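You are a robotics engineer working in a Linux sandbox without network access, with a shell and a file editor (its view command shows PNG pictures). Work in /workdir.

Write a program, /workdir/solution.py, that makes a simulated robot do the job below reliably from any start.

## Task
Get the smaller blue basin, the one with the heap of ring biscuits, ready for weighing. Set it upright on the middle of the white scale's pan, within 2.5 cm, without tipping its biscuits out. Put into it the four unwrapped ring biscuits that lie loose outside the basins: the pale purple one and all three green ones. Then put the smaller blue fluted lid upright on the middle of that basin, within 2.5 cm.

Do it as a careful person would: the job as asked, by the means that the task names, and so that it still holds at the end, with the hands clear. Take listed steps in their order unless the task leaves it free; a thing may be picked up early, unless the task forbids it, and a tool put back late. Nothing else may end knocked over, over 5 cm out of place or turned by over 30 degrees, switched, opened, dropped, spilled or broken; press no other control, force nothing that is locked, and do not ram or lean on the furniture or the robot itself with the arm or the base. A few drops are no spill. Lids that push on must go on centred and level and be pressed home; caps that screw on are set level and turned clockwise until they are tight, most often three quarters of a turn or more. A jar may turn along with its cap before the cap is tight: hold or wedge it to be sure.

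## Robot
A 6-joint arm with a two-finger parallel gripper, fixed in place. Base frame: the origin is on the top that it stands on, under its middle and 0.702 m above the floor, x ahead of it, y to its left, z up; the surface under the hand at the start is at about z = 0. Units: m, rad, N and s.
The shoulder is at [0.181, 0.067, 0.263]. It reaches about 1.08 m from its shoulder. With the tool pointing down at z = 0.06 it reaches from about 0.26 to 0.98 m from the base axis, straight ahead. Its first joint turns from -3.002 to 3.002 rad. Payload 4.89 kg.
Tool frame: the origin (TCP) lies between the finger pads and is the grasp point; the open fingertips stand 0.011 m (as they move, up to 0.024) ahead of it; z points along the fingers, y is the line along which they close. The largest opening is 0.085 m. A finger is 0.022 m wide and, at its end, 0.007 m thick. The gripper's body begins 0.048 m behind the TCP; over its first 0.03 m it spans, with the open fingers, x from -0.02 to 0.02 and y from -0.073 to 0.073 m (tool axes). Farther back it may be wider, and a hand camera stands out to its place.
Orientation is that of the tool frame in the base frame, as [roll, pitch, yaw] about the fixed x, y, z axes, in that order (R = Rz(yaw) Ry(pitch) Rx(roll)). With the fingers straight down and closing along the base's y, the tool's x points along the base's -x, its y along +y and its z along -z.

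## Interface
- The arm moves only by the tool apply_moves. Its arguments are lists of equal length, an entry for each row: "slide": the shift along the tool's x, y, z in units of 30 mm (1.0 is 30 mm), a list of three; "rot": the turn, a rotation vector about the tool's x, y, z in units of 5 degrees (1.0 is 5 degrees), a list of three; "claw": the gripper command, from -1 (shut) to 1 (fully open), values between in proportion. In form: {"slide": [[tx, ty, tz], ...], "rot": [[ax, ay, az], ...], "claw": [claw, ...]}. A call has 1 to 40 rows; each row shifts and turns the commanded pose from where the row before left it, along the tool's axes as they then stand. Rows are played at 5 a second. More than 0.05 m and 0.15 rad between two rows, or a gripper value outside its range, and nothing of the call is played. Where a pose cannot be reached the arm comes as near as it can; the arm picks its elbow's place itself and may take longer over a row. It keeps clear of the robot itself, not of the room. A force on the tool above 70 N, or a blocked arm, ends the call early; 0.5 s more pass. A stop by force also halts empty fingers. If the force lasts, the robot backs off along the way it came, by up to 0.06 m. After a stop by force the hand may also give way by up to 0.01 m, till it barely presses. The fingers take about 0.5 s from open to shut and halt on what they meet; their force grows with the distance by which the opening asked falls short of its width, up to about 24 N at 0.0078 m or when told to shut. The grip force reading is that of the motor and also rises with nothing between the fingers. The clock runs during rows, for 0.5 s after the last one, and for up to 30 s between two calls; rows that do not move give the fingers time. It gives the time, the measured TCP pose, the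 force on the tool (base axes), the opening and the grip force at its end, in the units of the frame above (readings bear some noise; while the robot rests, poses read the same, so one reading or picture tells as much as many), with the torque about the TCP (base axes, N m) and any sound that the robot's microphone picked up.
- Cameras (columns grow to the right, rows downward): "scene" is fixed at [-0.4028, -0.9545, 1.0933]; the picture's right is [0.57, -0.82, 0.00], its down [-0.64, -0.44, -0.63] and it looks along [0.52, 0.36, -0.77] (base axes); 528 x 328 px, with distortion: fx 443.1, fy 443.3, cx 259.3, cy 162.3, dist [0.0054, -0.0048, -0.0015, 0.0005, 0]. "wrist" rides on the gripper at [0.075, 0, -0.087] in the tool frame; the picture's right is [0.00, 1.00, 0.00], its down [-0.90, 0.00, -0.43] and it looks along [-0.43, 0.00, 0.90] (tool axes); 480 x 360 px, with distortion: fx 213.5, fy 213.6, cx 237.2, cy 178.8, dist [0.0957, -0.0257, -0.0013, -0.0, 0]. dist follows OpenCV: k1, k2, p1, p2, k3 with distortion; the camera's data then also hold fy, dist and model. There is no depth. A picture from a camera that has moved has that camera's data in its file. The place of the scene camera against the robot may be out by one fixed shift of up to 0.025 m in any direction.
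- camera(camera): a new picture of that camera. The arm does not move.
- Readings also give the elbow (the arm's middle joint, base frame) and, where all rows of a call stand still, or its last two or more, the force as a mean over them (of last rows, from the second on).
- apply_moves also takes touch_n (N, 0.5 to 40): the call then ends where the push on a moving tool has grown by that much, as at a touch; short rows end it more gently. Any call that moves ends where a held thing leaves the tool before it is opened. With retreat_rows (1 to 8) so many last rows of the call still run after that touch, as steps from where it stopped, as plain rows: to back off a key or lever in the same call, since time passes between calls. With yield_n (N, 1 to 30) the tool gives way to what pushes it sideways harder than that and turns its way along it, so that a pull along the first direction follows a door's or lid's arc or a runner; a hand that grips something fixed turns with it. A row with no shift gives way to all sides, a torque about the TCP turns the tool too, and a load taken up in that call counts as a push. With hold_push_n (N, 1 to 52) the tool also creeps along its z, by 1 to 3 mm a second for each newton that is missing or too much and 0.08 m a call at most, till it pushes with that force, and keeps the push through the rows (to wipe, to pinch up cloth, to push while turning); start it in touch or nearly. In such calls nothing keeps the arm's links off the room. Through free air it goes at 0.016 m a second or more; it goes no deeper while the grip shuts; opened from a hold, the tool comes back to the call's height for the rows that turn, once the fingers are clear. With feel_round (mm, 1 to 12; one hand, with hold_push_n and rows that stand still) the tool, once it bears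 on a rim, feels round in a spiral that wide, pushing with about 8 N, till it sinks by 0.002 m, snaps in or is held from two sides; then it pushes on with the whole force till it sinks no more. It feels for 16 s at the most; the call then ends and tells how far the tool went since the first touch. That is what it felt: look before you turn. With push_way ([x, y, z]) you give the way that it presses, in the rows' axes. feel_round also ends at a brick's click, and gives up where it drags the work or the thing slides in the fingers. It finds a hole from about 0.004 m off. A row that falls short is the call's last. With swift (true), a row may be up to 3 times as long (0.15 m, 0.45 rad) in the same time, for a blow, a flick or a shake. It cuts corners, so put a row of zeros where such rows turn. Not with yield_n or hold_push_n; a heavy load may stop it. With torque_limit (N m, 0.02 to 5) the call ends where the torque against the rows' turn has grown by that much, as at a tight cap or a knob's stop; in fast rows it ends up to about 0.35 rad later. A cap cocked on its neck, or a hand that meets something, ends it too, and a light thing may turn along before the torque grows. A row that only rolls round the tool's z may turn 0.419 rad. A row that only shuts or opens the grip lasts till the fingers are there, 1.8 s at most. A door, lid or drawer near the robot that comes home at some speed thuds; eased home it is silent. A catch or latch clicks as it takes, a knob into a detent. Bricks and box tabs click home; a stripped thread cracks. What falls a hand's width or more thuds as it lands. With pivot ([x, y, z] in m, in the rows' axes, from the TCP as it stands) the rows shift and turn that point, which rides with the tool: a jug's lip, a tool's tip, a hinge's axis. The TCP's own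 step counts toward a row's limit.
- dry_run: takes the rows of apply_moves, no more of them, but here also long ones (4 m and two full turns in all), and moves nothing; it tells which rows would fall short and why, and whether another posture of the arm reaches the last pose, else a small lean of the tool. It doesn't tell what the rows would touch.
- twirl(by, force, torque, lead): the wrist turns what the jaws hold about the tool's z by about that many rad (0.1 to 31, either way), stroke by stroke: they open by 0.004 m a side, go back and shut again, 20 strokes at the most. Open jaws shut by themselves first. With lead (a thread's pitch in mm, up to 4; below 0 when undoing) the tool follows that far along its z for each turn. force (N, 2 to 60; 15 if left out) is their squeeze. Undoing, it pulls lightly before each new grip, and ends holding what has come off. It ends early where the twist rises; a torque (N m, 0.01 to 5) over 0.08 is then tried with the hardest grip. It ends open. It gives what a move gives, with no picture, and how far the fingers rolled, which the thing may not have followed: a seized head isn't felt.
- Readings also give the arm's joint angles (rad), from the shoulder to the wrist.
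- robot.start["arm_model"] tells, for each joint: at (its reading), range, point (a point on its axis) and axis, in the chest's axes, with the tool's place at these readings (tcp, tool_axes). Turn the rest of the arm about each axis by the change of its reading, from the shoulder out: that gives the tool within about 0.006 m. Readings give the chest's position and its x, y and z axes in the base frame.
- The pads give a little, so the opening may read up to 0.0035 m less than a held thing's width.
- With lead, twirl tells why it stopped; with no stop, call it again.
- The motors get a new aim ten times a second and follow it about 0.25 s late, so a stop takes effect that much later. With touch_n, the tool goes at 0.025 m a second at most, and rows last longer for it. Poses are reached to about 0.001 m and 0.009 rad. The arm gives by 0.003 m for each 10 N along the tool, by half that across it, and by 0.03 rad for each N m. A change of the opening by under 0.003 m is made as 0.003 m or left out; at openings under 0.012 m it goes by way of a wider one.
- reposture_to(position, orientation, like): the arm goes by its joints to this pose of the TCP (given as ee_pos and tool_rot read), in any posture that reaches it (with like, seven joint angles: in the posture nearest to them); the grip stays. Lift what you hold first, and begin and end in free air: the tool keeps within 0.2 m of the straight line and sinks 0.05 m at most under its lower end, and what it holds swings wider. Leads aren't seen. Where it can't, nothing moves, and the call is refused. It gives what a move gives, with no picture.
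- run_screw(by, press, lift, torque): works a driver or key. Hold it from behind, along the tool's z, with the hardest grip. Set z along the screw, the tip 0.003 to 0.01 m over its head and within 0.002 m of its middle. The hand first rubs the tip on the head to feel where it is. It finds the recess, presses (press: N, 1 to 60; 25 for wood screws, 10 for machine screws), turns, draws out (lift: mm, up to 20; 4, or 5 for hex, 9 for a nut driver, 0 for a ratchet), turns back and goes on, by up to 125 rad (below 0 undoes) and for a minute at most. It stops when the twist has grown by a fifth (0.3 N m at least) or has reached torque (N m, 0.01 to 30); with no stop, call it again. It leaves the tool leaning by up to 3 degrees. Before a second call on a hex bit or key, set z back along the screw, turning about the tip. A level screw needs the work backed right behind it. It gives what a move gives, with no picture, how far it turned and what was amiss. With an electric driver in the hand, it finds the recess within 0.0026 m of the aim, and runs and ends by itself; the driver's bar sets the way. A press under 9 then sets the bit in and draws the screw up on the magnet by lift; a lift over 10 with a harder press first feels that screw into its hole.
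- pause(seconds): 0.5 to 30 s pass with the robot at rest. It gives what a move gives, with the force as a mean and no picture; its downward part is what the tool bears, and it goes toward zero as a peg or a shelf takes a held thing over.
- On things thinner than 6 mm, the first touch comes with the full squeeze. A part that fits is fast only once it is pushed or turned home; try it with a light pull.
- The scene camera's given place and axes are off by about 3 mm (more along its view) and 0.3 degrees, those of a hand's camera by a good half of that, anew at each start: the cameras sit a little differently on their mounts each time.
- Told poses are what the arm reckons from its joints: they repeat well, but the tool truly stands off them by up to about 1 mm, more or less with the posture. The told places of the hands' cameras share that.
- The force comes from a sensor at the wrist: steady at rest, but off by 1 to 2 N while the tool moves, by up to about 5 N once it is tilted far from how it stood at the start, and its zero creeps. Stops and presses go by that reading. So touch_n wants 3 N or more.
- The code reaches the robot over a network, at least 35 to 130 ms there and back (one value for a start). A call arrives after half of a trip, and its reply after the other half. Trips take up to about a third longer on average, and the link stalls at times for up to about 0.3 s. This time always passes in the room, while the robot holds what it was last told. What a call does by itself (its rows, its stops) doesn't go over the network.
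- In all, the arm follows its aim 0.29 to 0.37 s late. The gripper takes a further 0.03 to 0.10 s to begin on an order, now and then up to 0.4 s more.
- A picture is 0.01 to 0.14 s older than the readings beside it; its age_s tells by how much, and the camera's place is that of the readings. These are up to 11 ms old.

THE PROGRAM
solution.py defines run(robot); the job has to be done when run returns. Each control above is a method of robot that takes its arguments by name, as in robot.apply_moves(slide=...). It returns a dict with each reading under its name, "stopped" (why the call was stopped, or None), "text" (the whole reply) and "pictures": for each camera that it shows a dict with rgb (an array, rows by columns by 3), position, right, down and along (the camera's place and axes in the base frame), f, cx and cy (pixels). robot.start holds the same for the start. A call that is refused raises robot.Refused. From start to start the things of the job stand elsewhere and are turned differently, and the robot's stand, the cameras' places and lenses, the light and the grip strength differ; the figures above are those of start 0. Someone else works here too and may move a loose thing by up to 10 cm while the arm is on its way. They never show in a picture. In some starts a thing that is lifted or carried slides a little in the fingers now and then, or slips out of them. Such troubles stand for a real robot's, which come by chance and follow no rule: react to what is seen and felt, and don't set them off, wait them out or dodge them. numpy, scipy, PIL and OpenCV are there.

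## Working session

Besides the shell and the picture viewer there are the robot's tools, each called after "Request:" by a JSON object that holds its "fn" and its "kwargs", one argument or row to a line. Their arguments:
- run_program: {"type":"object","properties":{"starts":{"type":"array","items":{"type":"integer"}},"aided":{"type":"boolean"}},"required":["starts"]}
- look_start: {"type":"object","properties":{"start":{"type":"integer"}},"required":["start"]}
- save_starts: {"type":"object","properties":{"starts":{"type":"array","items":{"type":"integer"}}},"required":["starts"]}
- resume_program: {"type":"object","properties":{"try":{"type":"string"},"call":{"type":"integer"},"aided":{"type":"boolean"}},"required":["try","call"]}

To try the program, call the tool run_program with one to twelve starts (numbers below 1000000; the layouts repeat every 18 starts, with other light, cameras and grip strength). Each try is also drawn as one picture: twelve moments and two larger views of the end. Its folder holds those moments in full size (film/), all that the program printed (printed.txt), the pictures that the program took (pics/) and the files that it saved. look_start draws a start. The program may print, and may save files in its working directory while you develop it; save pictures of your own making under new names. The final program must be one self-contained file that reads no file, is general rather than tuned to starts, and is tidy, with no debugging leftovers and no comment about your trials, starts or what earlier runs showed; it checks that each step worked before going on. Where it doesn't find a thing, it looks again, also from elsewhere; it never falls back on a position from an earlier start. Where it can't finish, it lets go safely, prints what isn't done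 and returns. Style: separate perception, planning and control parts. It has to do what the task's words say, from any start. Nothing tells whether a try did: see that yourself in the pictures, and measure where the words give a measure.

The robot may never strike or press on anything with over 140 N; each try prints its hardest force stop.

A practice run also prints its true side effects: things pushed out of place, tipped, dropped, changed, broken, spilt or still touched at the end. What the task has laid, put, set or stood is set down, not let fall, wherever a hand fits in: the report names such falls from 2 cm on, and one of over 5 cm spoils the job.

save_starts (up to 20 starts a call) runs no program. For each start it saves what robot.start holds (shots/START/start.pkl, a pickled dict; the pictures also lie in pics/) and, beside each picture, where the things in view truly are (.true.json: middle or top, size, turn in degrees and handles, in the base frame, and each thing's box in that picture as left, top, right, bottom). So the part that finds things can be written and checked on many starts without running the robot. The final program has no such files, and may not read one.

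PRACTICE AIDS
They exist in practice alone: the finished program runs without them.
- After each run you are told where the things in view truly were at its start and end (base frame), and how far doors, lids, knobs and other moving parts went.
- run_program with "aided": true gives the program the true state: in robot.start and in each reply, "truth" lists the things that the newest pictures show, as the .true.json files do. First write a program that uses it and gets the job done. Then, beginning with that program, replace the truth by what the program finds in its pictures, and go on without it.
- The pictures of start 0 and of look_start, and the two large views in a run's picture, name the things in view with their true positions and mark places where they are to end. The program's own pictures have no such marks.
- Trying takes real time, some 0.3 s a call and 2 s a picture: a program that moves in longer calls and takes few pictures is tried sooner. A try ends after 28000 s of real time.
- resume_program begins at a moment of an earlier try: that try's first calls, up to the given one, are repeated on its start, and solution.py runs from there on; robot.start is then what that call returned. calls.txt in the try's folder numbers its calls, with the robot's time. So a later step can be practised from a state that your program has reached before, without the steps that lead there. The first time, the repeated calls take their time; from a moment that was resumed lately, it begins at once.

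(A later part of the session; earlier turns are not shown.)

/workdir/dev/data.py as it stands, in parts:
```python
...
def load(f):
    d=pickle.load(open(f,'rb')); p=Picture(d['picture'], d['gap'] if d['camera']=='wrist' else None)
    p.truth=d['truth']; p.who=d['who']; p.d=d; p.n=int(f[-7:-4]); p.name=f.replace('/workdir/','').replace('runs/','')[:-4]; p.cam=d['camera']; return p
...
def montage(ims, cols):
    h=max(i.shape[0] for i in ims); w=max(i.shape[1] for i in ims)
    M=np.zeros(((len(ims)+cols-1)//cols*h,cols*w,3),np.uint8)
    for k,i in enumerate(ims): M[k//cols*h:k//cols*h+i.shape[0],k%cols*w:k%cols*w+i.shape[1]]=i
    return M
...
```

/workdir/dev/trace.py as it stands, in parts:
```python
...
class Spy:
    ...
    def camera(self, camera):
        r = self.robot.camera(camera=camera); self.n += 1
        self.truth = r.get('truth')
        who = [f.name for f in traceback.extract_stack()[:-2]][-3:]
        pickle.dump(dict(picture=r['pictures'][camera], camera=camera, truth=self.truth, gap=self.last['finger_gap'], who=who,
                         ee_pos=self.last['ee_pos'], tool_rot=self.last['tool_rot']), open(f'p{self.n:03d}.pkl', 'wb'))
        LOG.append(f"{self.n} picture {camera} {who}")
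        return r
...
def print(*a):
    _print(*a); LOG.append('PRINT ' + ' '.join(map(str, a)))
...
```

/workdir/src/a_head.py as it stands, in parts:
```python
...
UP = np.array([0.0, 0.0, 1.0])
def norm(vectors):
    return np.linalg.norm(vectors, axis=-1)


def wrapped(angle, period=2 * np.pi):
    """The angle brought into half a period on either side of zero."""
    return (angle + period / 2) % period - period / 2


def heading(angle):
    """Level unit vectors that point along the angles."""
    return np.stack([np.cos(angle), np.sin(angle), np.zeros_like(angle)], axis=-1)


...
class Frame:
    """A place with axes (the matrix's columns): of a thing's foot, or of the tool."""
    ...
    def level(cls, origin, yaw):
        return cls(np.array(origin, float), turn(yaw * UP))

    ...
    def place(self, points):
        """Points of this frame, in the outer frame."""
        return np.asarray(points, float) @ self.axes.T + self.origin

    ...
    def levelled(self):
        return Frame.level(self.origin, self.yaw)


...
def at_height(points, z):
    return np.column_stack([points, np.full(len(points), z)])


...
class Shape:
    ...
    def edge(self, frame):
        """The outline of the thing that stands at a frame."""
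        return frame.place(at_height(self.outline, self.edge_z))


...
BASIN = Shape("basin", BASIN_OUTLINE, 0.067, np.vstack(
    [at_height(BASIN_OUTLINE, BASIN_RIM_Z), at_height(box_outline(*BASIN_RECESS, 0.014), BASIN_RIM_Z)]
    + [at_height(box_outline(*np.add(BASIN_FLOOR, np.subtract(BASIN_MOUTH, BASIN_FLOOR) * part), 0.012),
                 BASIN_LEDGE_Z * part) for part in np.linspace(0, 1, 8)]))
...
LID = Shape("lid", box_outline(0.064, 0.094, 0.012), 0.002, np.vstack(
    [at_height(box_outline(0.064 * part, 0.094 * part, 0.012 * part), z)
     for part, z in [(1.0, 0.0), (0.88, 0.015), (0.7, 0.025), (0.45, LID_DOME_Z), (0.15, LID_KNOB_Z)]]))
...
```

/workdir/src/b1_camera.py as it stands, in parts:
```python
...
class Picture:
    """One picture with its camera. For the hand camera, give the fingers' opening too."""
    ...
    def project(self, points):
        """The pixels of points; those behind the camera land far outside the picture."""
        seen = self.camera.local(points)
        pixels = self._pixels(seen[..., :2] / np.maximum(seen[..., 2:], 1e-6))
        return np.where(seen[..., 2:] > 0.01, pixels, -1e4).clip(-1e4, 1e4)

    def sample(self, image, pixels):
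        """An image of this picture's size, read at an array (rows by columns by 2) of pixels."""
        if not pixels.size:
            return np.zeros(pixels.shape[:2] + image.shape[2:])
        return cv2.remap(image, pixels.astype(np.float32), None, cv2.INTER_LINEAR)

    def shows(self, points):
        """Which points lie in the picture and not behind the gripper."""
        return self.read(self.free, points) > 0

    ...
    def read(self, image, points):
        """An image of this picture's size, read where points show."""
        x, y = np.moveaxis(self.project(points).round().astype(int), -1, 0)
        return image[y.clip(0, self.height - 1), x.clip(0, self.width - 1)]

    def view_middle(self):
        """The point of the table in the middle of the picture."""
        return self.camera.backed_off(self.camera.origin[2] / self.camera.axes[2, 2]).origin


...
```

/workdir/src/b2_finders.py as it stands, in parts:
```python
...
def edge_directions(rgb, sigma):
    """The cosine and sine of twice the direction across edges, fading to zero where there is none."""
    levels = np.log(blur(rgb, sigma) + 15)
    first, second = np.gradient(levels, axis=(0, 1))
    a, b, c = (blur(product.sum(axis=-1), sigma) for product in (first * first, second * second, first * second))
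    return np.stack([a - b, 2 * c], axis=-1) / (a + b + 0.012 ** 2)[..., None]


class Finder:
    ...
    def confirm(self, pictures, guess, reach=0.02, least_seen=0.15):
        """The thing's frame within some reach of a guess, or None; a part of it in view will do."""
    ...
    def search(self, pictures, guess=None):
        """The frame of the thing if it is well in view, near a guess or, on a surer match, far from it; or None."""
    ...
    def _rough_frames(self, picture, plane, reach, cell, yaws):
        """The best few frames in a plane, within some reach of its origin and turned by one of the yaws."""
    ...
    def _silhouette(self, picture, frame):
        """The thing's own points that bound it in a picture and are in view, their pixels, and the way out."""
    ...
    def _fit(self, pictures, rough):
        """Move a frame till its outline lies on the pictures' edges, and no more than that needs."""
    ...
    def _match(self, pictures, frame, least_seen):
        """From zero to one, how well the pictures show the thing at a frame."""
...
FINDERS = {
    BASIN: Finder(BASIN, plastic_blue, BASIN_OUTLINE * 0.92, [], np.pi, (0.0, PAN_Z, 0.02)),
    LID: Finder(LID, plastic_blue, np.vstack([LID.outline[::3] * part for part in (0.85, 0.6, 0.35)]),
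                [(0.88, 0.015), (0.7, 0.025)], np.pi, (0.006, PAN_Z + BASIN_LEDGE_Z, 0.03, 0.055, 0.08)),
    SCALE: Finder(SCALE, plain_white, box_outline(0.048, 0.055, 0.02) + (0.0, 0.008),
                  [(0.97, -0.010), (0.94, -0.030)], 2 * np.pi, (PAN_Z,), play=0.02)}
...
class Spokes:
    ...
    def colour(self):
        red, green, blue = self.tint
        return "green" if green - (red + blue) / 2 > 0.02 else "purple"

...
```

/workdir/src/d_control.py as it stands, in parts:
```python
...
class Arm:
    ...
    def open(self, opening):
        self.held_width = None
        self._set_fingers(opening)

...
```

View /workdir/view/t213.png

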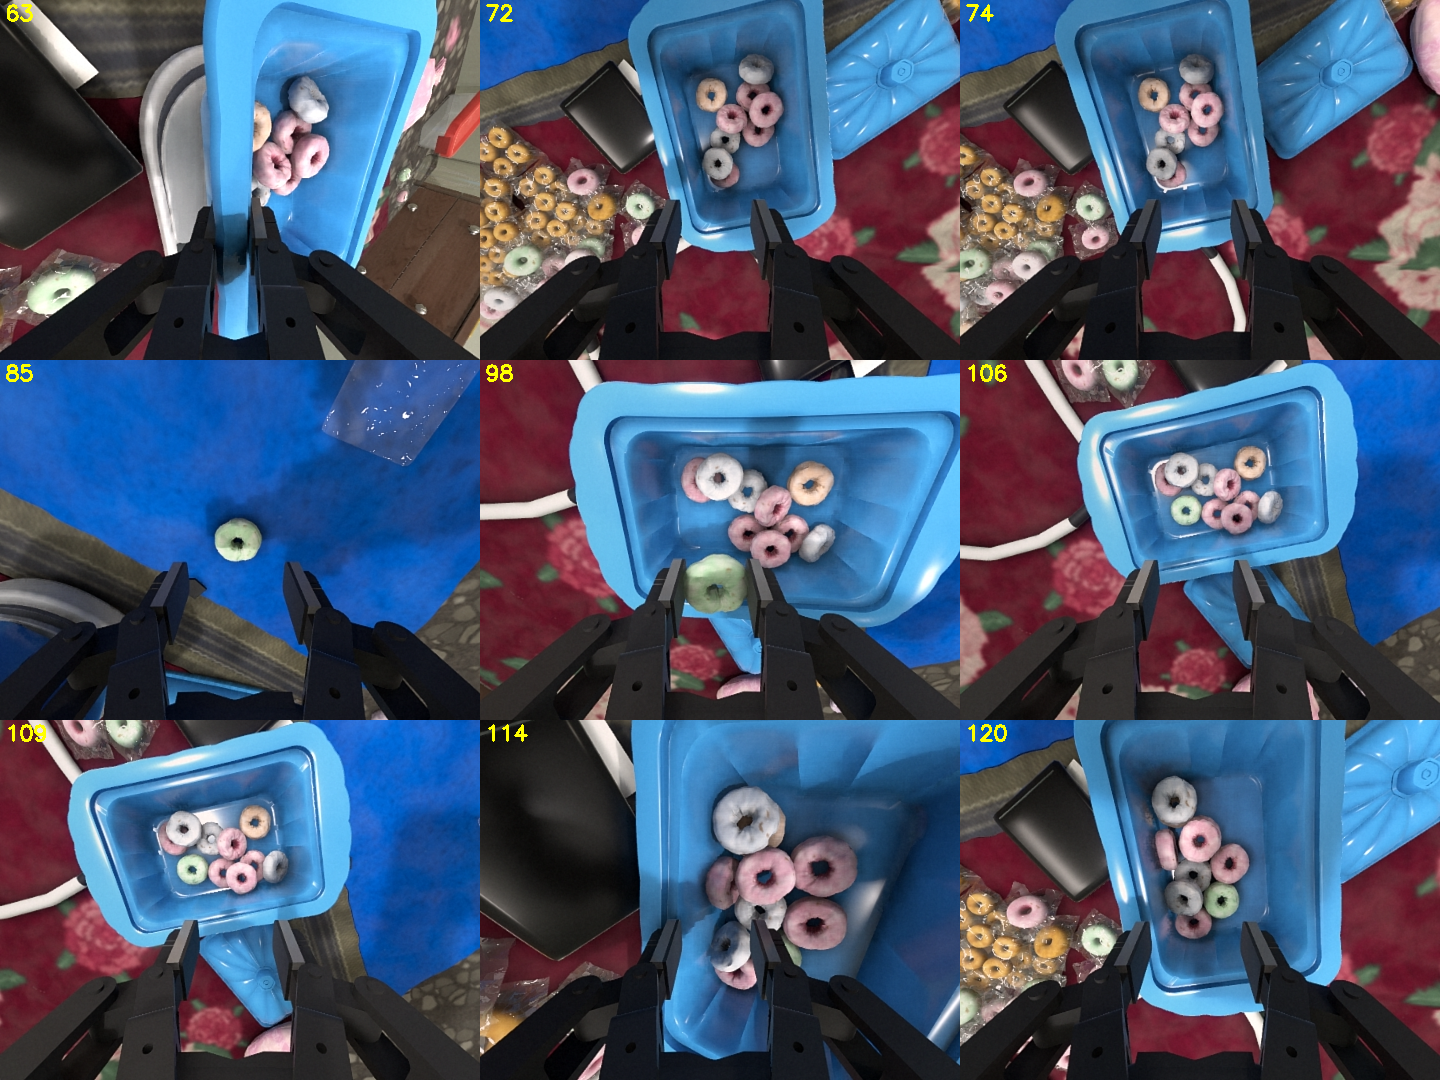

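```bash
cd /workdir && cat >> dev/data.py <<'EOF'
def pic(run,n,gap=0.044,cam='wrist'):
    d=json.load(open(f'/workdir/runs/{run}/pics/{n:03d}_{cam}.json')); d['rgb']=cv2.imread(f'/workdir/runs/{run}/pics/{n:03d}_{cam}.png')[:,:,::-1].copy()
    return Picture(d,gap if cam=='wrist' else None)
def show(f): return f and f"{np.round(f.origin,4)} yaw {np.degrees(f.yaw):.1f} tilt {np.degrees(f.tilt):.1f}"
def overlay(p,shape,frames,scale=2):
    im=cv2.resize(p.rgb[:,:,::-1],None,fx=scale,fy=scale,interpolation=cv2.INTER_CUBIC)
    for f,c in zip(frames,[(0,255,255),(0,0,255),(255,0,255),(0,255,0)]):
        if f:
            for q in p.project(shape.edge(f)): cv2.circle(im,tuple(int(v) for v in (q+0.5)*scale),1,c,-1)
    return im
EOF
cat > dev/t213.py <<'EOF'
import sys; sys.path.insert(0,'/workdir/dev')
from data import *
run='064_start500213'; F=FINDERS[BASIN]
g=Frame.level([0.124,-0.765,0.043],np.radians(16)); ims=[]
for a,b in ((72,74),(106,109),(120,122),(129,131)):
    ps=[pic(run,a),pic(run,b)]
    c=F.confirm(ps,g,0.04,0.6); s=F.search(ps,g)
    print(a,'cam z',ps[0].camera.origin[2],'confirm',show(c),c and F._match(ps,c,0.6),'search',show(s),s and F._match(ps,s,0.6))
    for r in [g.levelled(),*F._rough_frames(ps[0],g.levelled(),0.04,0.002,np.radians(np.arange(-16,17,2)))]:
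        f=F._fit(ps,r); print('    ',show(r),'->',show(f),round(F._match(ps,f,0.6),2))
    if a<125: ims+=[overlay(p,BASIN,[c,s]) for p in ps]
    g=s or g
cv2.imwrite('view/t213.png',montage(ims[2:],2))
EOF
python3 dev/t213.py
```

```text
72 cam z 0.3202 confirm [ 0.1224 -0.771   0.0468] yaw 16.3 tilt 0.0 0.8824364167489662 search [ 0.1224 -0.771   0.0468] yaw 16.3 tilt 0.0 0.8824364167489662
     [ 0.124 -0.765  0.043] yaw 16.0 tilt 0.0 -> [ 0.1224 -0.771   0.0468] yaw 16.3 tilt 0.0 0.88
     [ 0.1237 -0.7713  0.043 ] yaw 16.0 tilt 0.0 -> [ 0.1223 -0.7715  0.0469] yaw 16.3 tilt 0.0 0.88
     [ 0.1188 -0.754   0.043 ] yaw 14.0 tilt 0.0 -> [ 0.1163 -0.7488  0.0462] yaw 16.2 tilt 0.0 0.67
106 cam z 0.3178 confirm [ 0.123  -0.7732  0.0477] yaw 16.4 tilt 0.0 0.761494557440662 search [ 0.1279 -0.7679 -0.0032] yaw 19.2 tilt 0.0 0.7833583910274046
     [ 0.1224 -0.771   0.0468] yaw 16.3 tilt 0.0 -> [ 0.123  -0.7732  0.0477] yaw 16.4 tilt 0.0 0.76
     [ 0.126  -0.7762  0.0468] yaw 16.3 tilt 0.0 -> [ 0.123  -0.7732  0.0477] yaw 16.4 tilt 0.0 0.76
120 cam z 0.2671 confirm [ 1.296e-01 -7.828e-01 -5.000e-04] yaw 10.0 tilt 0.0 0.6855255449459167 search [ 1.296e-01 -7.828e-01 -5.000e-04] yaw 10.0 tilt 0.0 0.6855255449459167
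     [ 0.1279 -0.7679 -0.0032] yaw 19.2 tilt 0.0 -> [ 0.1282 -0.7715 -0.0008] yaw 17.9 tilt 0.0 0.64
     [ 0.1306 -0.7818 -0.0032] yaw 11.2 tilt 0.0 -> [ 1.296e-01 -7.828e-01 -5.000e-04] yaw 10.0 tilt 0.0 0.69
     [ 0.1326 -0.7938 -0.0032] yaw 13.2 tilt 0.0 -> [ 0.1324 -0.792  -0.0013] yaw 15.6 tilt 0.0 0.58
     [ 0.1154 -0.7807 -0.0032] yaw 3.2 tilt 0.0 -> [ 0.1156 -0.7824 -0.0027] yaw 4.2 tilt 0.0 0.63
129 cam z 0.2705 confirm [ 0.1285 -0.7778  0.0014] yaw 12.8 tilt 5.3 0.8354914514847122 search [ 0.1285 -0.7778  0.0014] yaw 12.8 tilt 5.3 0.8354914514847122
     [ 1.296e-01 -7.828e-01 -5.000e-04] yaw 10.0 tilt 0.0 -> [ 0.1307 -0.7829  0.0019] yaw 9.7 tilt 4.4 0.74
     [ 1.181e-01 -7.869e-01 -5.000e-04] yaw 10.0 tilt 0.0 -> [ 1.187e-01 -7.863e-01  7.000e-04] yaw 8.6 tilt 0.0 0.65
     [ 1.249e-01 -7.796e-01 -5.000e-04] yaw 12.0 tilt 0.0 -> [ 0.1285 -0.7778  0.0014] yaw 12.8 tilt 5.3 0.84
     [ 1.151e-01 -7.813e-01 -5.000e-04] yaw 12.0 tilt 0.0 -> [ 0.1154 -0.7821  0.0021] yaw 11.5 tilt 0.0 0.57
```

View /workdir/view/t213.png

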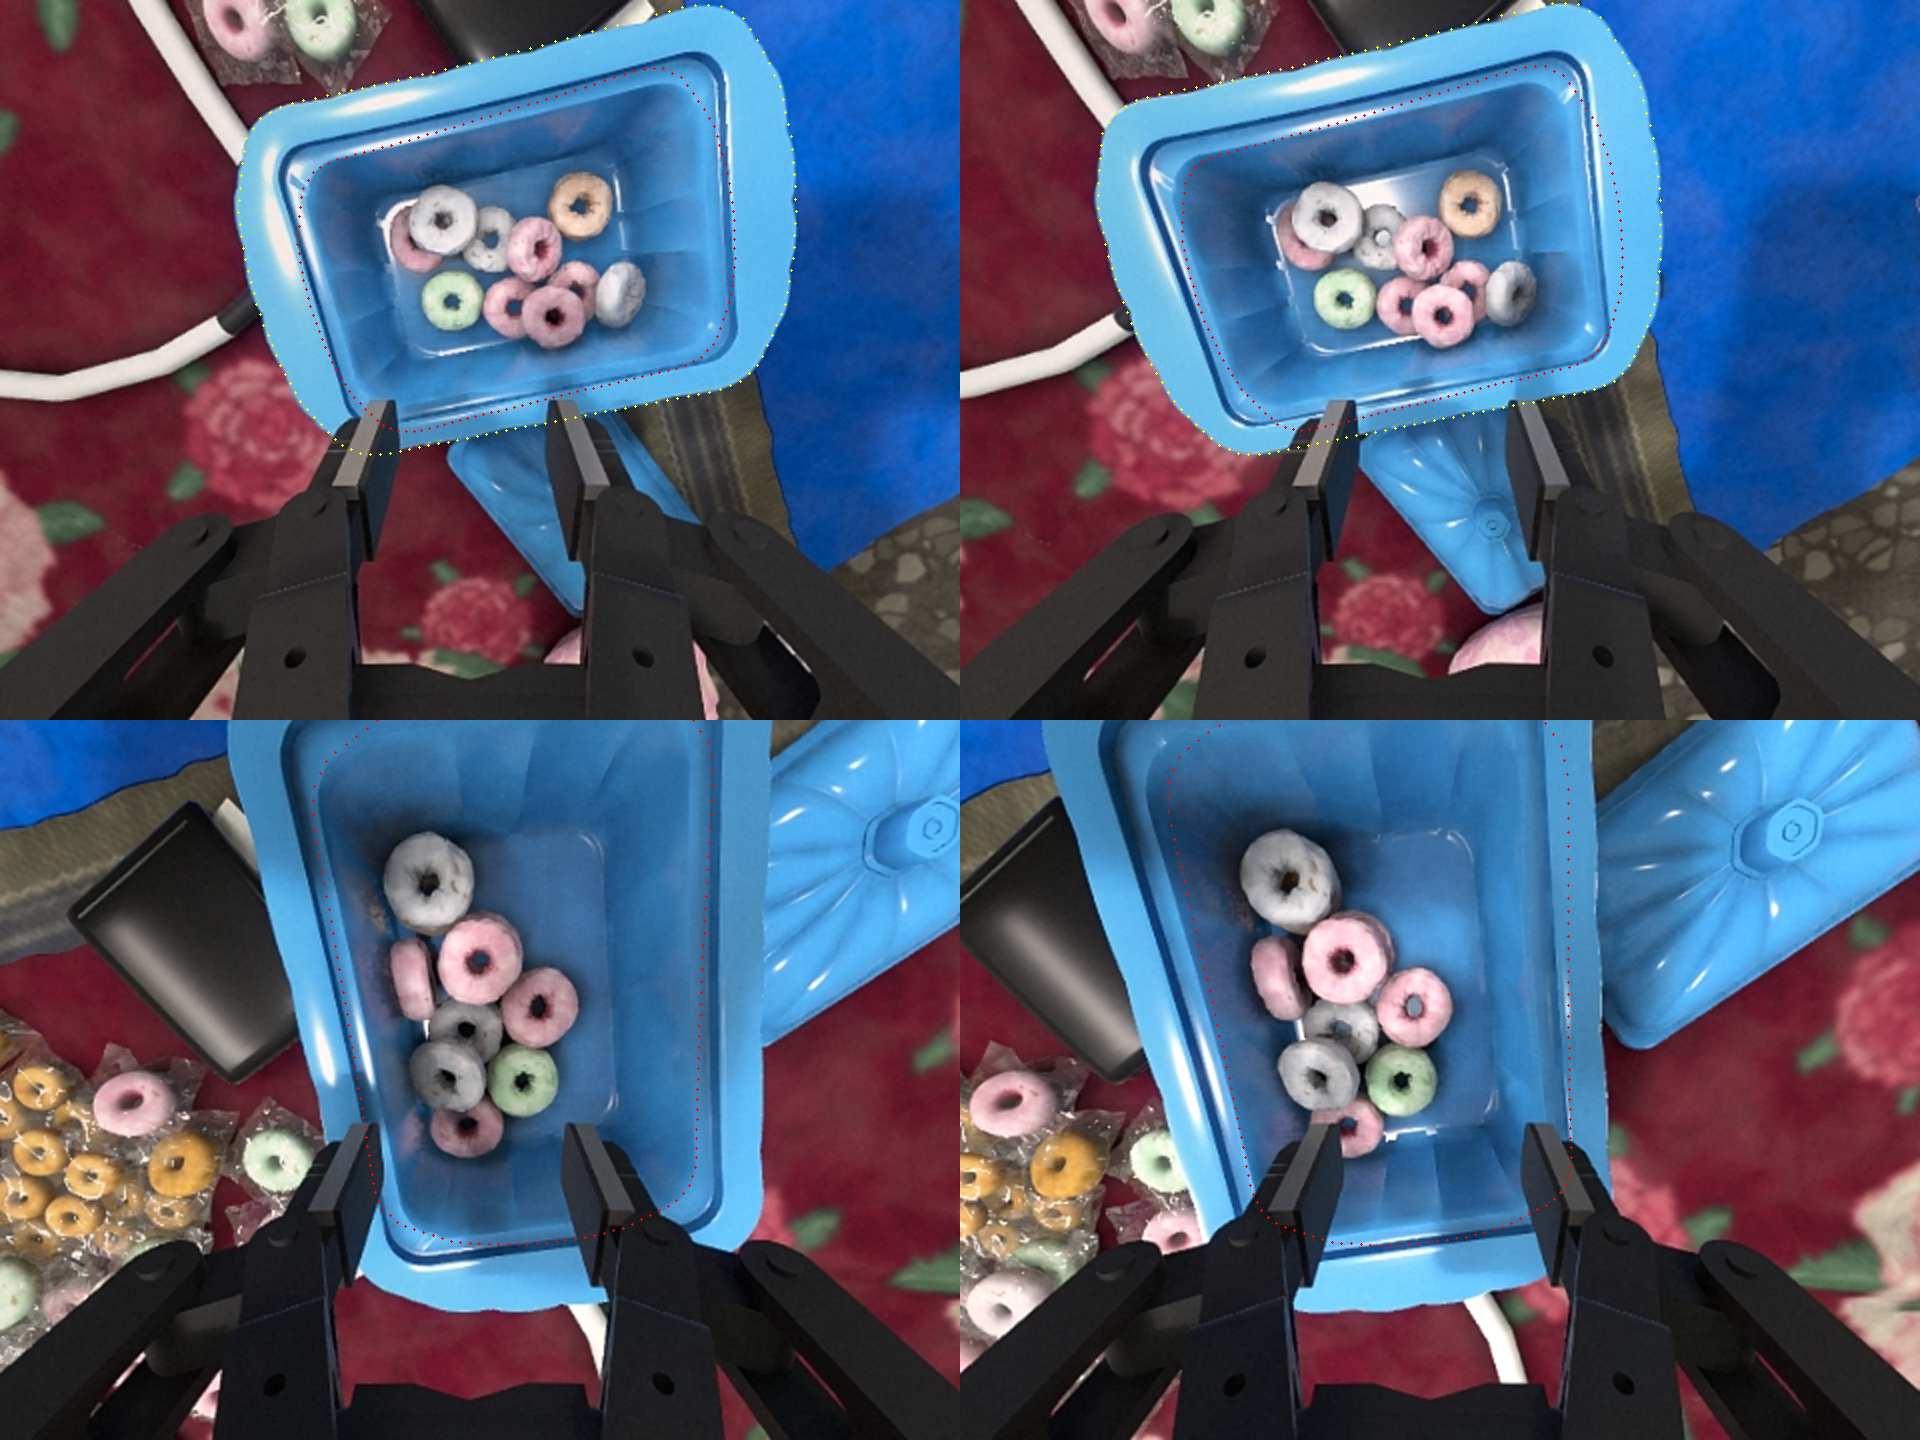

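```bash
cd /workdir && cat > dev/cands.py <<'EOF'
"""For recorded close looks: the fit at the true place and all rival fits."""
import sys,os; sys.path.insert(0,'/workdir/dev')
os.environ['OMP_NUM_THREADS']='1'
from data import *
cv2.setNumThreads(1)
NAMES = {"basin": "small serving basin", "lid": "small fluted lid", "scale": "scale pan"}
def truef(shape, truth):
    for t in truth or []:
        if t['name'] == NAMES[shape.name]:
            if 'top' in t: return Frame.level(t['top'], np.radians(t['yaw']))
            return Frame.level([*t['centre'][:2], t['foot_top_z'][0]], np.radians(t['yaw']))
def index():
    out=[]
    for d in sorted(glob.glob('/workdir/runs/0[3-6]*')):
        if not os.path.exists(d+'/log.txt'): continue
        L=open(d+'/log.txt').read().splitlines()
        for i,l in enumerate(L):
            if "picture wrist ['_check', '_take_pair'" in l and i+1<len(L) and L[i+1].startswith('   confirm') and 'err' in L[i+1]:
                n=int(l.split()[0]); out.append((d,n-2,n,L[i+1].split()[1],float(L[i+1].split('match ')[1].split()[0])))
    return out
def rivals(F,ps,t):
    roughs=F._rough_frames(ps[0],t,0.04,0.002,np.radians(np.arange(-16,17,2)))
    for level in F.levels:
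        plane=Frame.level(ps[0].view_middle()+level*UP,0.0)
        roughs+=F._rough_frames(ps[0],plane,0.3,0.005,np.arange(0,F.period,np.radians(5)))
        roughs.append(Frame.level([*t.origin[:2],level],t.yaw))
    return [F._fit(ps,r) for r in [t]+roughs]
if __name__=='__main__':
    I=index(); part=int(sys.argv[1])
    print(len(I),Counter(i[3] for i in I))
    rng=np.random.default_rng(0); chosen=[]
    for name,low,rand in (('basin',50,90),('lid',30,50)):
        J=sorted([i for i in I if i[3]==name],key=lambda i:i[4]); chosen+=J[:low]+[J[low:][k] for k in rng.permutation(len(J)-low)[:rand]]
    out=[]
    for d,a,b,name,m in chosen[part::2]:
        shape={'basin':BASIN,'lid':LID}[name]; ps=[load(f'{d}/p{n:03d}.pkl') for n in (a,b)]
        t=truef(shape,ps[1].truth)
        out.append((d,a,b,name,(t.origin,t.axes),[(f.origin,f.axes) for f in rivals(FINDERS[shape],ps,t)]))
    pickle.dump(out,open(f'/workdir/dev/cands{part}.pkl','wb'))
EOF
time (python3 dev/cands.py 0 & python3 dev/cands.py 1; wait)
```

```text
462 Counter({'basin': 349, 'lid': 71, 'scale': 42})
462 Counter({'basin': 349, 'lid': 71, 'scale': 42})
real	3m39.297s
user	7m10.280s
sys	0m3.014s
```

```bash
cd /workdir && cat > dev/t_match.py <<'EOF'
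import sys,os; sys.path.insert(0,'/workdir/dev')
from cands import *
def feats(F,ps,f):
    ag,col,out,gl=[],[],[],[]
    for p in ps:
        if not hasattr(p,'ed'): p.ed=edge_directions(p.rgb,0.8)
        _,px,ow=F._silhouette(p,f)
        d=p.sample(p.ed,px[:,None])[:,0]; tw=2*np.arctan2(ow[:,0],ow[:,1])
        ag+=list(np.sum(d*heading(tw)[:,:2],axis=1))
        face=f.place(at_height(F.face,F.shape.edge_z)); rgb=p.read(p.rgb,face[p.shows(face)]).astype(float)
        col+=list(F.colour(rgb)); gl+=list(rgb.min(-1))
        o=f.place(at_height(F.shape.outline*1.07,F.shape.edge_z)); out+=list(F.colour(p.read(p.rgb,o[p.shows(o)]).astype(float)))
    if len(ag)<0.6*2*len(F.facing) or not col: return None
    return np.mean(ag),np.mean(col),np.mean(out),np.mean(np.maximum(col,ramp(np.array(gl),190,220)))
rows=[]
data=pickle.load(open('dev/cands0.pkl','rb'))+pickle.load(open('dev/cands1.pkl','rb'))
for d,a,b,name,t,fs in data:
    shape={'basin':BASIN,'lid':LID}[name]; F=FINDERS[shape]; ps=[load(f'{d}/p{n:03d}.pkl') for n in (a,b)]; t=Frame(*t)
    for k,f in enumerate(fs):
        f=Frame(*f); x=feats(F,ps,f)
        if x: rows.append((os.path.basename(d),a,name,k,norm((f.origin-t.origin)[:2]),f.origin[2]-t.origin[2],abs(np.degrees(wrapped(f.yaw-t.yaw,np.pi))),t.origin[2],*x))
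pickle.dump(rows,open('/tmp/rows.pkl','wb'))
EOF
python3 dev/t_match.py; cat > dev/t_match2.py <<'EOF'
import pickle,numpy as np,collections
rows=pickle.load(open('/tmp/rows.pkl','rb'))
ramp=lambda v,a,b:np.clip((v-a)/(b-a),0,1)
for name in ('basin','lid'):
    G=collections.defaultdict(list)
    for r in rows:
        if r[2]==name: G[r[:2]].append(r[3:])
    for label,score in (('now',lambda a:a[:,5]*a[:,6]**3),('glint',lambda a:a[:,5]*a[:,8]**3),('outside',lambda a:a[:,5]*a[:,6]**3*(1-ramp(a[:,7],0.45,0.9)))):
        T,Fa,K,O,OF=[],[],[],[],[]
        for key,a in G.items():
            a=np.array(a); s=score(a); good=(a[:,1]<0.008)&(abs(a[:,2])<0.016)&(a[:,3]<3); bad=(a[:,1]>0.012)|(abs(a[:,2])>0.025)
            if good.any() and bad.any(): T.append(s[good].max()); Fa.append(s[bad].max()); K.append((key,a[bad][s[bad].argmax()].round(3),a[good][s[good].argmax()].round(3))); O.append(a[good][0,7]); OF.append(a[bad][s[bad].argmax(),7])
        T,Fa=np.array(T),np.array(Fa); q=[0,5,50,95,100]
        print(name,label,len(T),'true',np.percentile(T,q).round(2),'false',np.percentile(Fa,q).round(2),'margin',np.percentile(T-Fa,q).round(2),'out true',np.percentile(O,q).round(2),'out false',np.percentile(OF,q).round(2))
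        if label!='glint':
            for k in np.argsort(T-Fa)[:6]: print('     ',K[k][0],round(T[k],2),round(Fa[k],2),'false',K[k][1][1:].tolist(),'true',K[k][2][5:].tolist())
EOF
python3 dev/t_match2.py
```

```text
basin now 137 true [0.58 0.62 0.88 0.93 0.95] false [0.   0.2  0.75 0.81 0.84] margin [-0.23 -0.16  0.13  0.71  0.89] out true [0.03 0.06 0.23 0.91 0.91] out false [0.05 0.37 0.89 1.   1.  ]
      ('053_start161', 303) 0.58 0.81 false [0.014, -0.001, 0.647, 0.025, 0.807, 1.0, 0.549, 1.0] true [0.579, 1.0, 0.515, 1.0]
      ('053_start161', 94) 0.58 0.8 false [0.014, -0.001, 0.628, 0.025, 0.799, 1.0, 0.563, 1.0] true [0.577, 1.0, 0.51, 1.0]
      ('053_start161', 193) 0.58 0.81 false [0.014, -0.0, 1.124, 0.025, 0.806, 1.0, 0.507, 1.0] true [0.584, 1.0, 0.518, 1.0]
      ('053_start161', 314) 0.59 0.81 false [0.014, 0.0, 1.24, 0.025, 0.808, 1.0, 0.508, 1.0] true [0.587, 1.0, 0.501, 1.0]
      ('053_start161', 270) 0.58 0.8 false [0.014, -0.001, 0.604, 0.025, 0.797, 1.0, 0.554, 1.0] true [0.58, 1.0, 0.5, 1.0]
      ('053_start161', 182) 0.6 0.81 false [0.014, -0.001, 0.565, 0.025, 0.809, 1.0, 0.549, 1.0] true [0.596, 1.0, 0.5, 1.0]
basin glint 137 true [0.58 0.62 0.92 0.95 0.95] false [0.   0.2  0.75 0.81 0.87] margin [-0.23 -0.16  0.16  0.74  0.95] out true [0.03 0.06 0.23 0.91 0.91] out false [0.05 0.37 0.88 1.   1.  ]
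basin outside 137 true [0.   0.   0.88 0.93 0.95] false [0.   0.05 0.23 0.73 0.84] margin [-0.24 -0.17  0.53  0.84  0.89] out true [0.03 0.06 0.23 0.91 0.91] out false [0.05 0.37 0.69 0.84 0.86]
      ('054_start165', 225) 0.01 0.25 false [0.022, 0.034, 2.762, -0.013, 0.615, 0.955, 0.691, 0.986] true [0.799, 0.989, 0.894, 0.997]
      ('054_start165', 91) 0.0 0.23 false [0.021, 0.034, 3.093, -0.013, 0.593, 0.935, 0.684, 0.986] true [0.779, 0.982, 0.899, 0.996]
      ('054_start165', 209) 0.01 0.23 false [0.022, 0.033, 2.321, -0.013, 0.634, 0.949, 0.708, 0.985] true [0.778, 0.986, 0.892, 0.986]
      ('053_start161', 193) 0.5 0.7 false [0.014, -0.0, 1.124, 0.025, 0.806, 1.0, 0.507, 1.0] true [0.584, 1.0, 0.518, 1.0]
      ('054_start165', 217) 0.02 0.2 false [0.023, 0.033, 1.866, -0.013, 0.562, 0.967, 0.72, 0.994] true [0.786, 0.986, 0.889, 0.988]
      ('053_start161', 314) 0.52 0.7 false [0.014, 0.0, 1.24, 0.025, 0.808, 1.0, 0.508, 1.0] true [0.587, 1.0, 0.501, 1.0]
lid now 71 true [0.89 0.92 0.94 0.96 0.97] false [0.04 0.07 0.6  0.76 0.8 ] margin [0.15 0.18 0.34 0.87 0.9 ] out true [0.   0.   0.94 1.   1.  ] out false [0.   0.   0.73 1.   1.  ]
      ('051_start180170', 213) 0.94 0.79 false [0.013, 0.007, 2.764, 0.104, 0.792, 1.0, 0.912, 1.0] true [0.939, 1.0, 1.0, 1.0]
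      ('062_start400185', 272) 0.93 0.78 false [0.012, 0.002, 2.36, 0.104, 0.778, 1.0, 0.995, 1.0] true [0.932, 1.0, 0.999, 1.0]
      ('063_start5', 212) 0.96 0.8 false [0.015, 0.009, 0.054, 0.104, 0.796, 1.0, 0.69, 1.0] true [0.962, 1.0, 1.0, 1.0]
      ('056_start71', 226) 0.93 0.75 false [0.012, 0.006, 0.483, 0.104, 0.749, 1.0, 0.733, 1.0] true [0.935, 0.998, 0.976, 1.0]
      ('056_start161', 224) 0.94 0.75 false [0.015, 0.002, 2.266, 0.104, 0.754, 1.0, 0.94, 1.0] true [0.937, 1.0, 0.999, 1.0]
      ('051_start116', 262) 0.95 0.77 false [0.013, 0.006, 0.974, 0.104, 0.775, 0.998, 0.726, 1.0] true [0.954, 1.0, 0.996, 1.0]
lid glint 71 true [0.89 0.92 0.94 0.96 0.97] false [0.04 0.07 0.6  0.76 0.8 ] margin [0.15 0.18 0.34 0.87 0.9 ] out true [0.   0.   0.94 1.   1.  ] out false [0.   0.   0.73 1.   1.  ]
lid outside 71 true [0.   0.   0.   0.94 0.95] false [0.   0.06 0.21 0.37 0.53] margin [-0.39 -0.37 -0.08  0.87  0.9 ] out true [0.   0.   0.94 1.   1.  ] out false [0.   0.   0.56 0.81 1.  ]
      ('053_start159', 263) 0.0 0.39 false [0.049, -0.038, 89.487, 0.104, 0.525, 0.997, 0.561, 1.0] true [0.953, 1.0, 0.969, 1.0]
      ('062_start400185', 299) 0.0 0.39 false [0.049, -0.035, 88.846, 0.104, 0.524, 0.999, 0.565, 1.0] true [0.936, 1.0, 0.981, 1.0]
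      ('055_start162', 227) 0.0 0.38 false [0.053, -0.046, 88.609, 0.104, 0.493, 0.995, 0.552, 0.995] true [0.943, 0.999, 0.961, 0.999]
      ('063_start5', 212) 0.0 0.37 false [0.015, 0.009, 0.054, 0.104, 0.796, 1.0, 0.69, 1.0] true [0.962, 1.0, 1.0, 1.0]
      ('063_start400185', 212) 0.0 0.37 false [0.049, -0.036, 88.489, 0.104, 0.51, 0.997, 0.571, 1.0] true [0.924, 1.0, 0.997, 1.0]
      ('062_start400223', 215) 0.0 0.36 false [0.049, -0.034, 89.483, 0.104, 0.52, 1.0, 0.59, 1.0] true [0.922, 1.0, 1.0, 1.0]
```

```bash
cd /workdir && cat > dev/t_match2.py <<'EOF'
import pickle,numpy as np,collections
rows=pickle.load(open('/tmp/rows.pkl','rb'))
ramp=lambda v,a,b:np.clip((v-a)/(b-a),0,1)
for name in ('basin',):
    G=collections.defaultdict(list)
    for r in rows:
        if r[2]==name and not (r[0] in('053_start161','054_start165') and r[1]>60): G[r[:2]].append(r[3:])
    for label,score in (('now',lambda a:a[:,5]*a[:,6]**3),('glint',lambda a:a[:,5]*a[:,8]**3),('outside',lambda a:a[:,5]*a[:,6]**3*(1-0.35*ramp(a[:,7],0.4,0.8))),('both',lambda a:a[:,5]*a[:,8]**3*(1-0.35*ramp(a[:,7],0.4,0.8)))):
        T,Fa,K,O,OF=[],[],[],[],[]
        for key,a in G.items():
            a=np.array(a); s=score(a); good=(a[:,1]<0.008)&(abs(a[:,2])<0.016)&(a[:,3]<3); bad=(a[:,1]>0.012)|(abs(a[:,2])>0.025)
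            if good.any() and bad.any(): T.append(s[good].max()); Fa.append(s[bad].max()); K.append((key,a[bad][s[bad].argmax()].round(3),a[good][s[good].argmax()].round(3))); O.append(a[good][0,7]); OF.append(a[bad][s[bad].argmax(),7])
        T,Fa=np.array(T),np.array(Fa); q=[0,5,50,95,100]
        print(name,label,len(T),'true',np.percentile(T,q).round(2),'false',np.percentile(Fa,q).round(2),'margin',np.percentile(T-Fa,q).round(2),'out true',np.percentile(O,q).round(2),'out false',np.percentile(OF,q).round(2))
        if label!='glint':
            for k in np.argsort(T-Fa)[:6]: print('     ',K[k][0],round(T[k],2),round(Fa[k],2),'false',K[k][1][1:].tolist(),'true',K[k][2][5:].tolist())
print([(K[k][0],round(O[k],2)) for k in np.argsort(O)[::-1][:8]])
EOF
python3 dev/t_match2.py
```

```text
basin now 107 true [0.59 0.81 0.89 0.93 0.95] false [0.   0.15 0.75 0.81 0.84] margin [-0.12  0.03  0.14  0.76  0.89] out true [0.03 0.05 0.2  0.32 0.85] out false [0.05 0.33 0.95 1.   1.  ]
      ('053_start159', 61) 0.59 0.71 false [0.018, -0.0, 0.895, -0.007, 0.711, 1.0, 0.946, 1.0] true [0.593, 1.0, 0.854, 1.0]
      ('053_start159', 83) 0.8 0.84 false [0.02, 0.0, 0.222, 0.004, 0.878, 0.984, 0.457, 0.998] true [0.939, 0.948, 0.243, 1.0]
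      ('052_start156', 213) 0.76 0.79 false [0.001, -0.042, 0.595, 0.043, 0.799, 0.998, 0.985, 0.998] true [0.919, 0.94, 0.125, 1.0]
      ('052_start154', 246) 0.81 0.79 false [0.014, -0.018, 0.336, 0.043, 0.795, 1.0, 0.733, 1.0] true [0.933, 0.954, 0.213, 1.0]
      ('053_start157', 243) 0.8 0.78 false [0.002, -0.042, 0.063, 0.043, 0.786, 0.996, 1.0, 0.996] true [0.937, 0.95, 0.136, 1.0]
      ('055_start162', 222) 0.83 0.8 false [0.002, -0.045, 0.249, 0.043, 0.812, 0.995, 0.994, 0.995] true [0.933, 0.961, 0.172, 1.0]
basin glint 107 true [0.59 0.89 0.93 0.95 0.95] false [0.   0.15 0.75 0.81 0.87] margin [-0.12  0.1   0.16  0.79  0.95] out true [0.03 0.05 0.2  0.32 0.85] out false [0.05 0.33 0.84 1.   1.  ]
basin outside 107 true [0.39 0.81 0.89 0.93 0.95] false [0.   0.14 0.5  0.73 0.84] margin [-0.08  0.14  0.35  0.79  0.89] out true [0.03 0.05 0.2  0.32 0.85] out false [0.05 0.33 0.71 1.   1.  ]
      ('053_start159', 61) 0.39 0.46 false [0.018, -0.0, 0.895, -0.007, 0.711, 1.0, 0.946, 1.0] true [0.593, 1.0, 0.854, 1.0]
      ('053_start159', 83) 0.8 0.8 false [0.02, 0.0, 0.222, 0.004, 0.878, 0.984, 0.457, 0.998] true [0.939, 0.948, 0.243, 1.0]
      ('055_start161', 41) 0.94 0.84 false [0.021, 0.002, 0.159, 0.0, 0.862, 0.993, 0.331, 1.0] true [0.943, 0.997, 0.031, 1.0]
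      ('054_start161', 41) 0.94 0.83 false [0.021, 0.003, 0.148, 0.0, 0.854, 0.992, 0.321, 1.0] true [0.939, 0.999, 0.026, 1.0]
      ('052_start134', 193) 0.92 0.8 false [0.012, 0.002, 0.394, 0.0, 0.805, 1.0, 0.217, 1.0] true [0.941, 0.991, 0.039, 1.0]
      ('058_start154', 64) 0.87 0.73 false [0.022, 0.003, 0.351, 0.043, 0.779, 0.987, 0.424, 0.988] true [0.898, 0.99, 0.2, 1.0]
basin both 107 true [0.39 0.89 0.93 0.95 0.95] false [0.   0.14 0.5  0.73 0.86] margin [-0.08  0.16  0.42  0.8   0.95] out true [0.03 0.05 0.2  0.32 0.85] out false [0.05 0.33 0.71 1.   1.  ]
      ('053_start159', 61) 0.39 0.46 false [0.018, -0.0, 0.895, -0.007, 0.711, 1.0, 0.946, 1.0] true [0.593, 1.0, 0.854, 1.0]
      ('055_start161', 41) 0.94 0.86 false [0.021, 0.002, 0.159, 0.0, 0.862, 0.993, 0.331, 1.0] true [0.943, 0.997, 0.031, 1.0]
      ('054_start161', 41) 0.94 0.85 false [0.021, 0.003, 0.148, 0.0, 0.854, 0.992, 0.321, 1.0] true [0.939, 0.999, 0.026, 1.0]
      ('053_start159', 83) 0.94 0.83 false [0.02, 0.0, 0.222, 0.004, 0.878, 0.984, 0.457, 0.998] true [0.941, 0.944, 0.245, 1.0]
      ('052_start134', 193) 0.94 0.8 false [0.012, 0.002, 0.394, 0.0, 0.805, 1.0, 0.217, 1.0] true [0.941, 0.991, 0.039, 1.0]
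      ('042_start81', 60) 0.91 0.75 false [0.023, 0.002, 0.198, 0.043, 0.793, 0.983, 0.391, 0.984] true [0.915, 0.999, 0.178, 1.0]
[(('053_start159', 61), np.float64(0.85)), (('052_start154', 117), np.float64(0.38)), (('058_start154', 122), np.float64(0.36)), (('042_start72', 157), np.float64(0.35)), (('058_start165', 159), np.float64(0.32)), (('055_start162', 163), np.float64(0.32)), (('052_start154', 209), np.float64(0.31)), (('060_start400223', 119), np.float64(0.31))]
```

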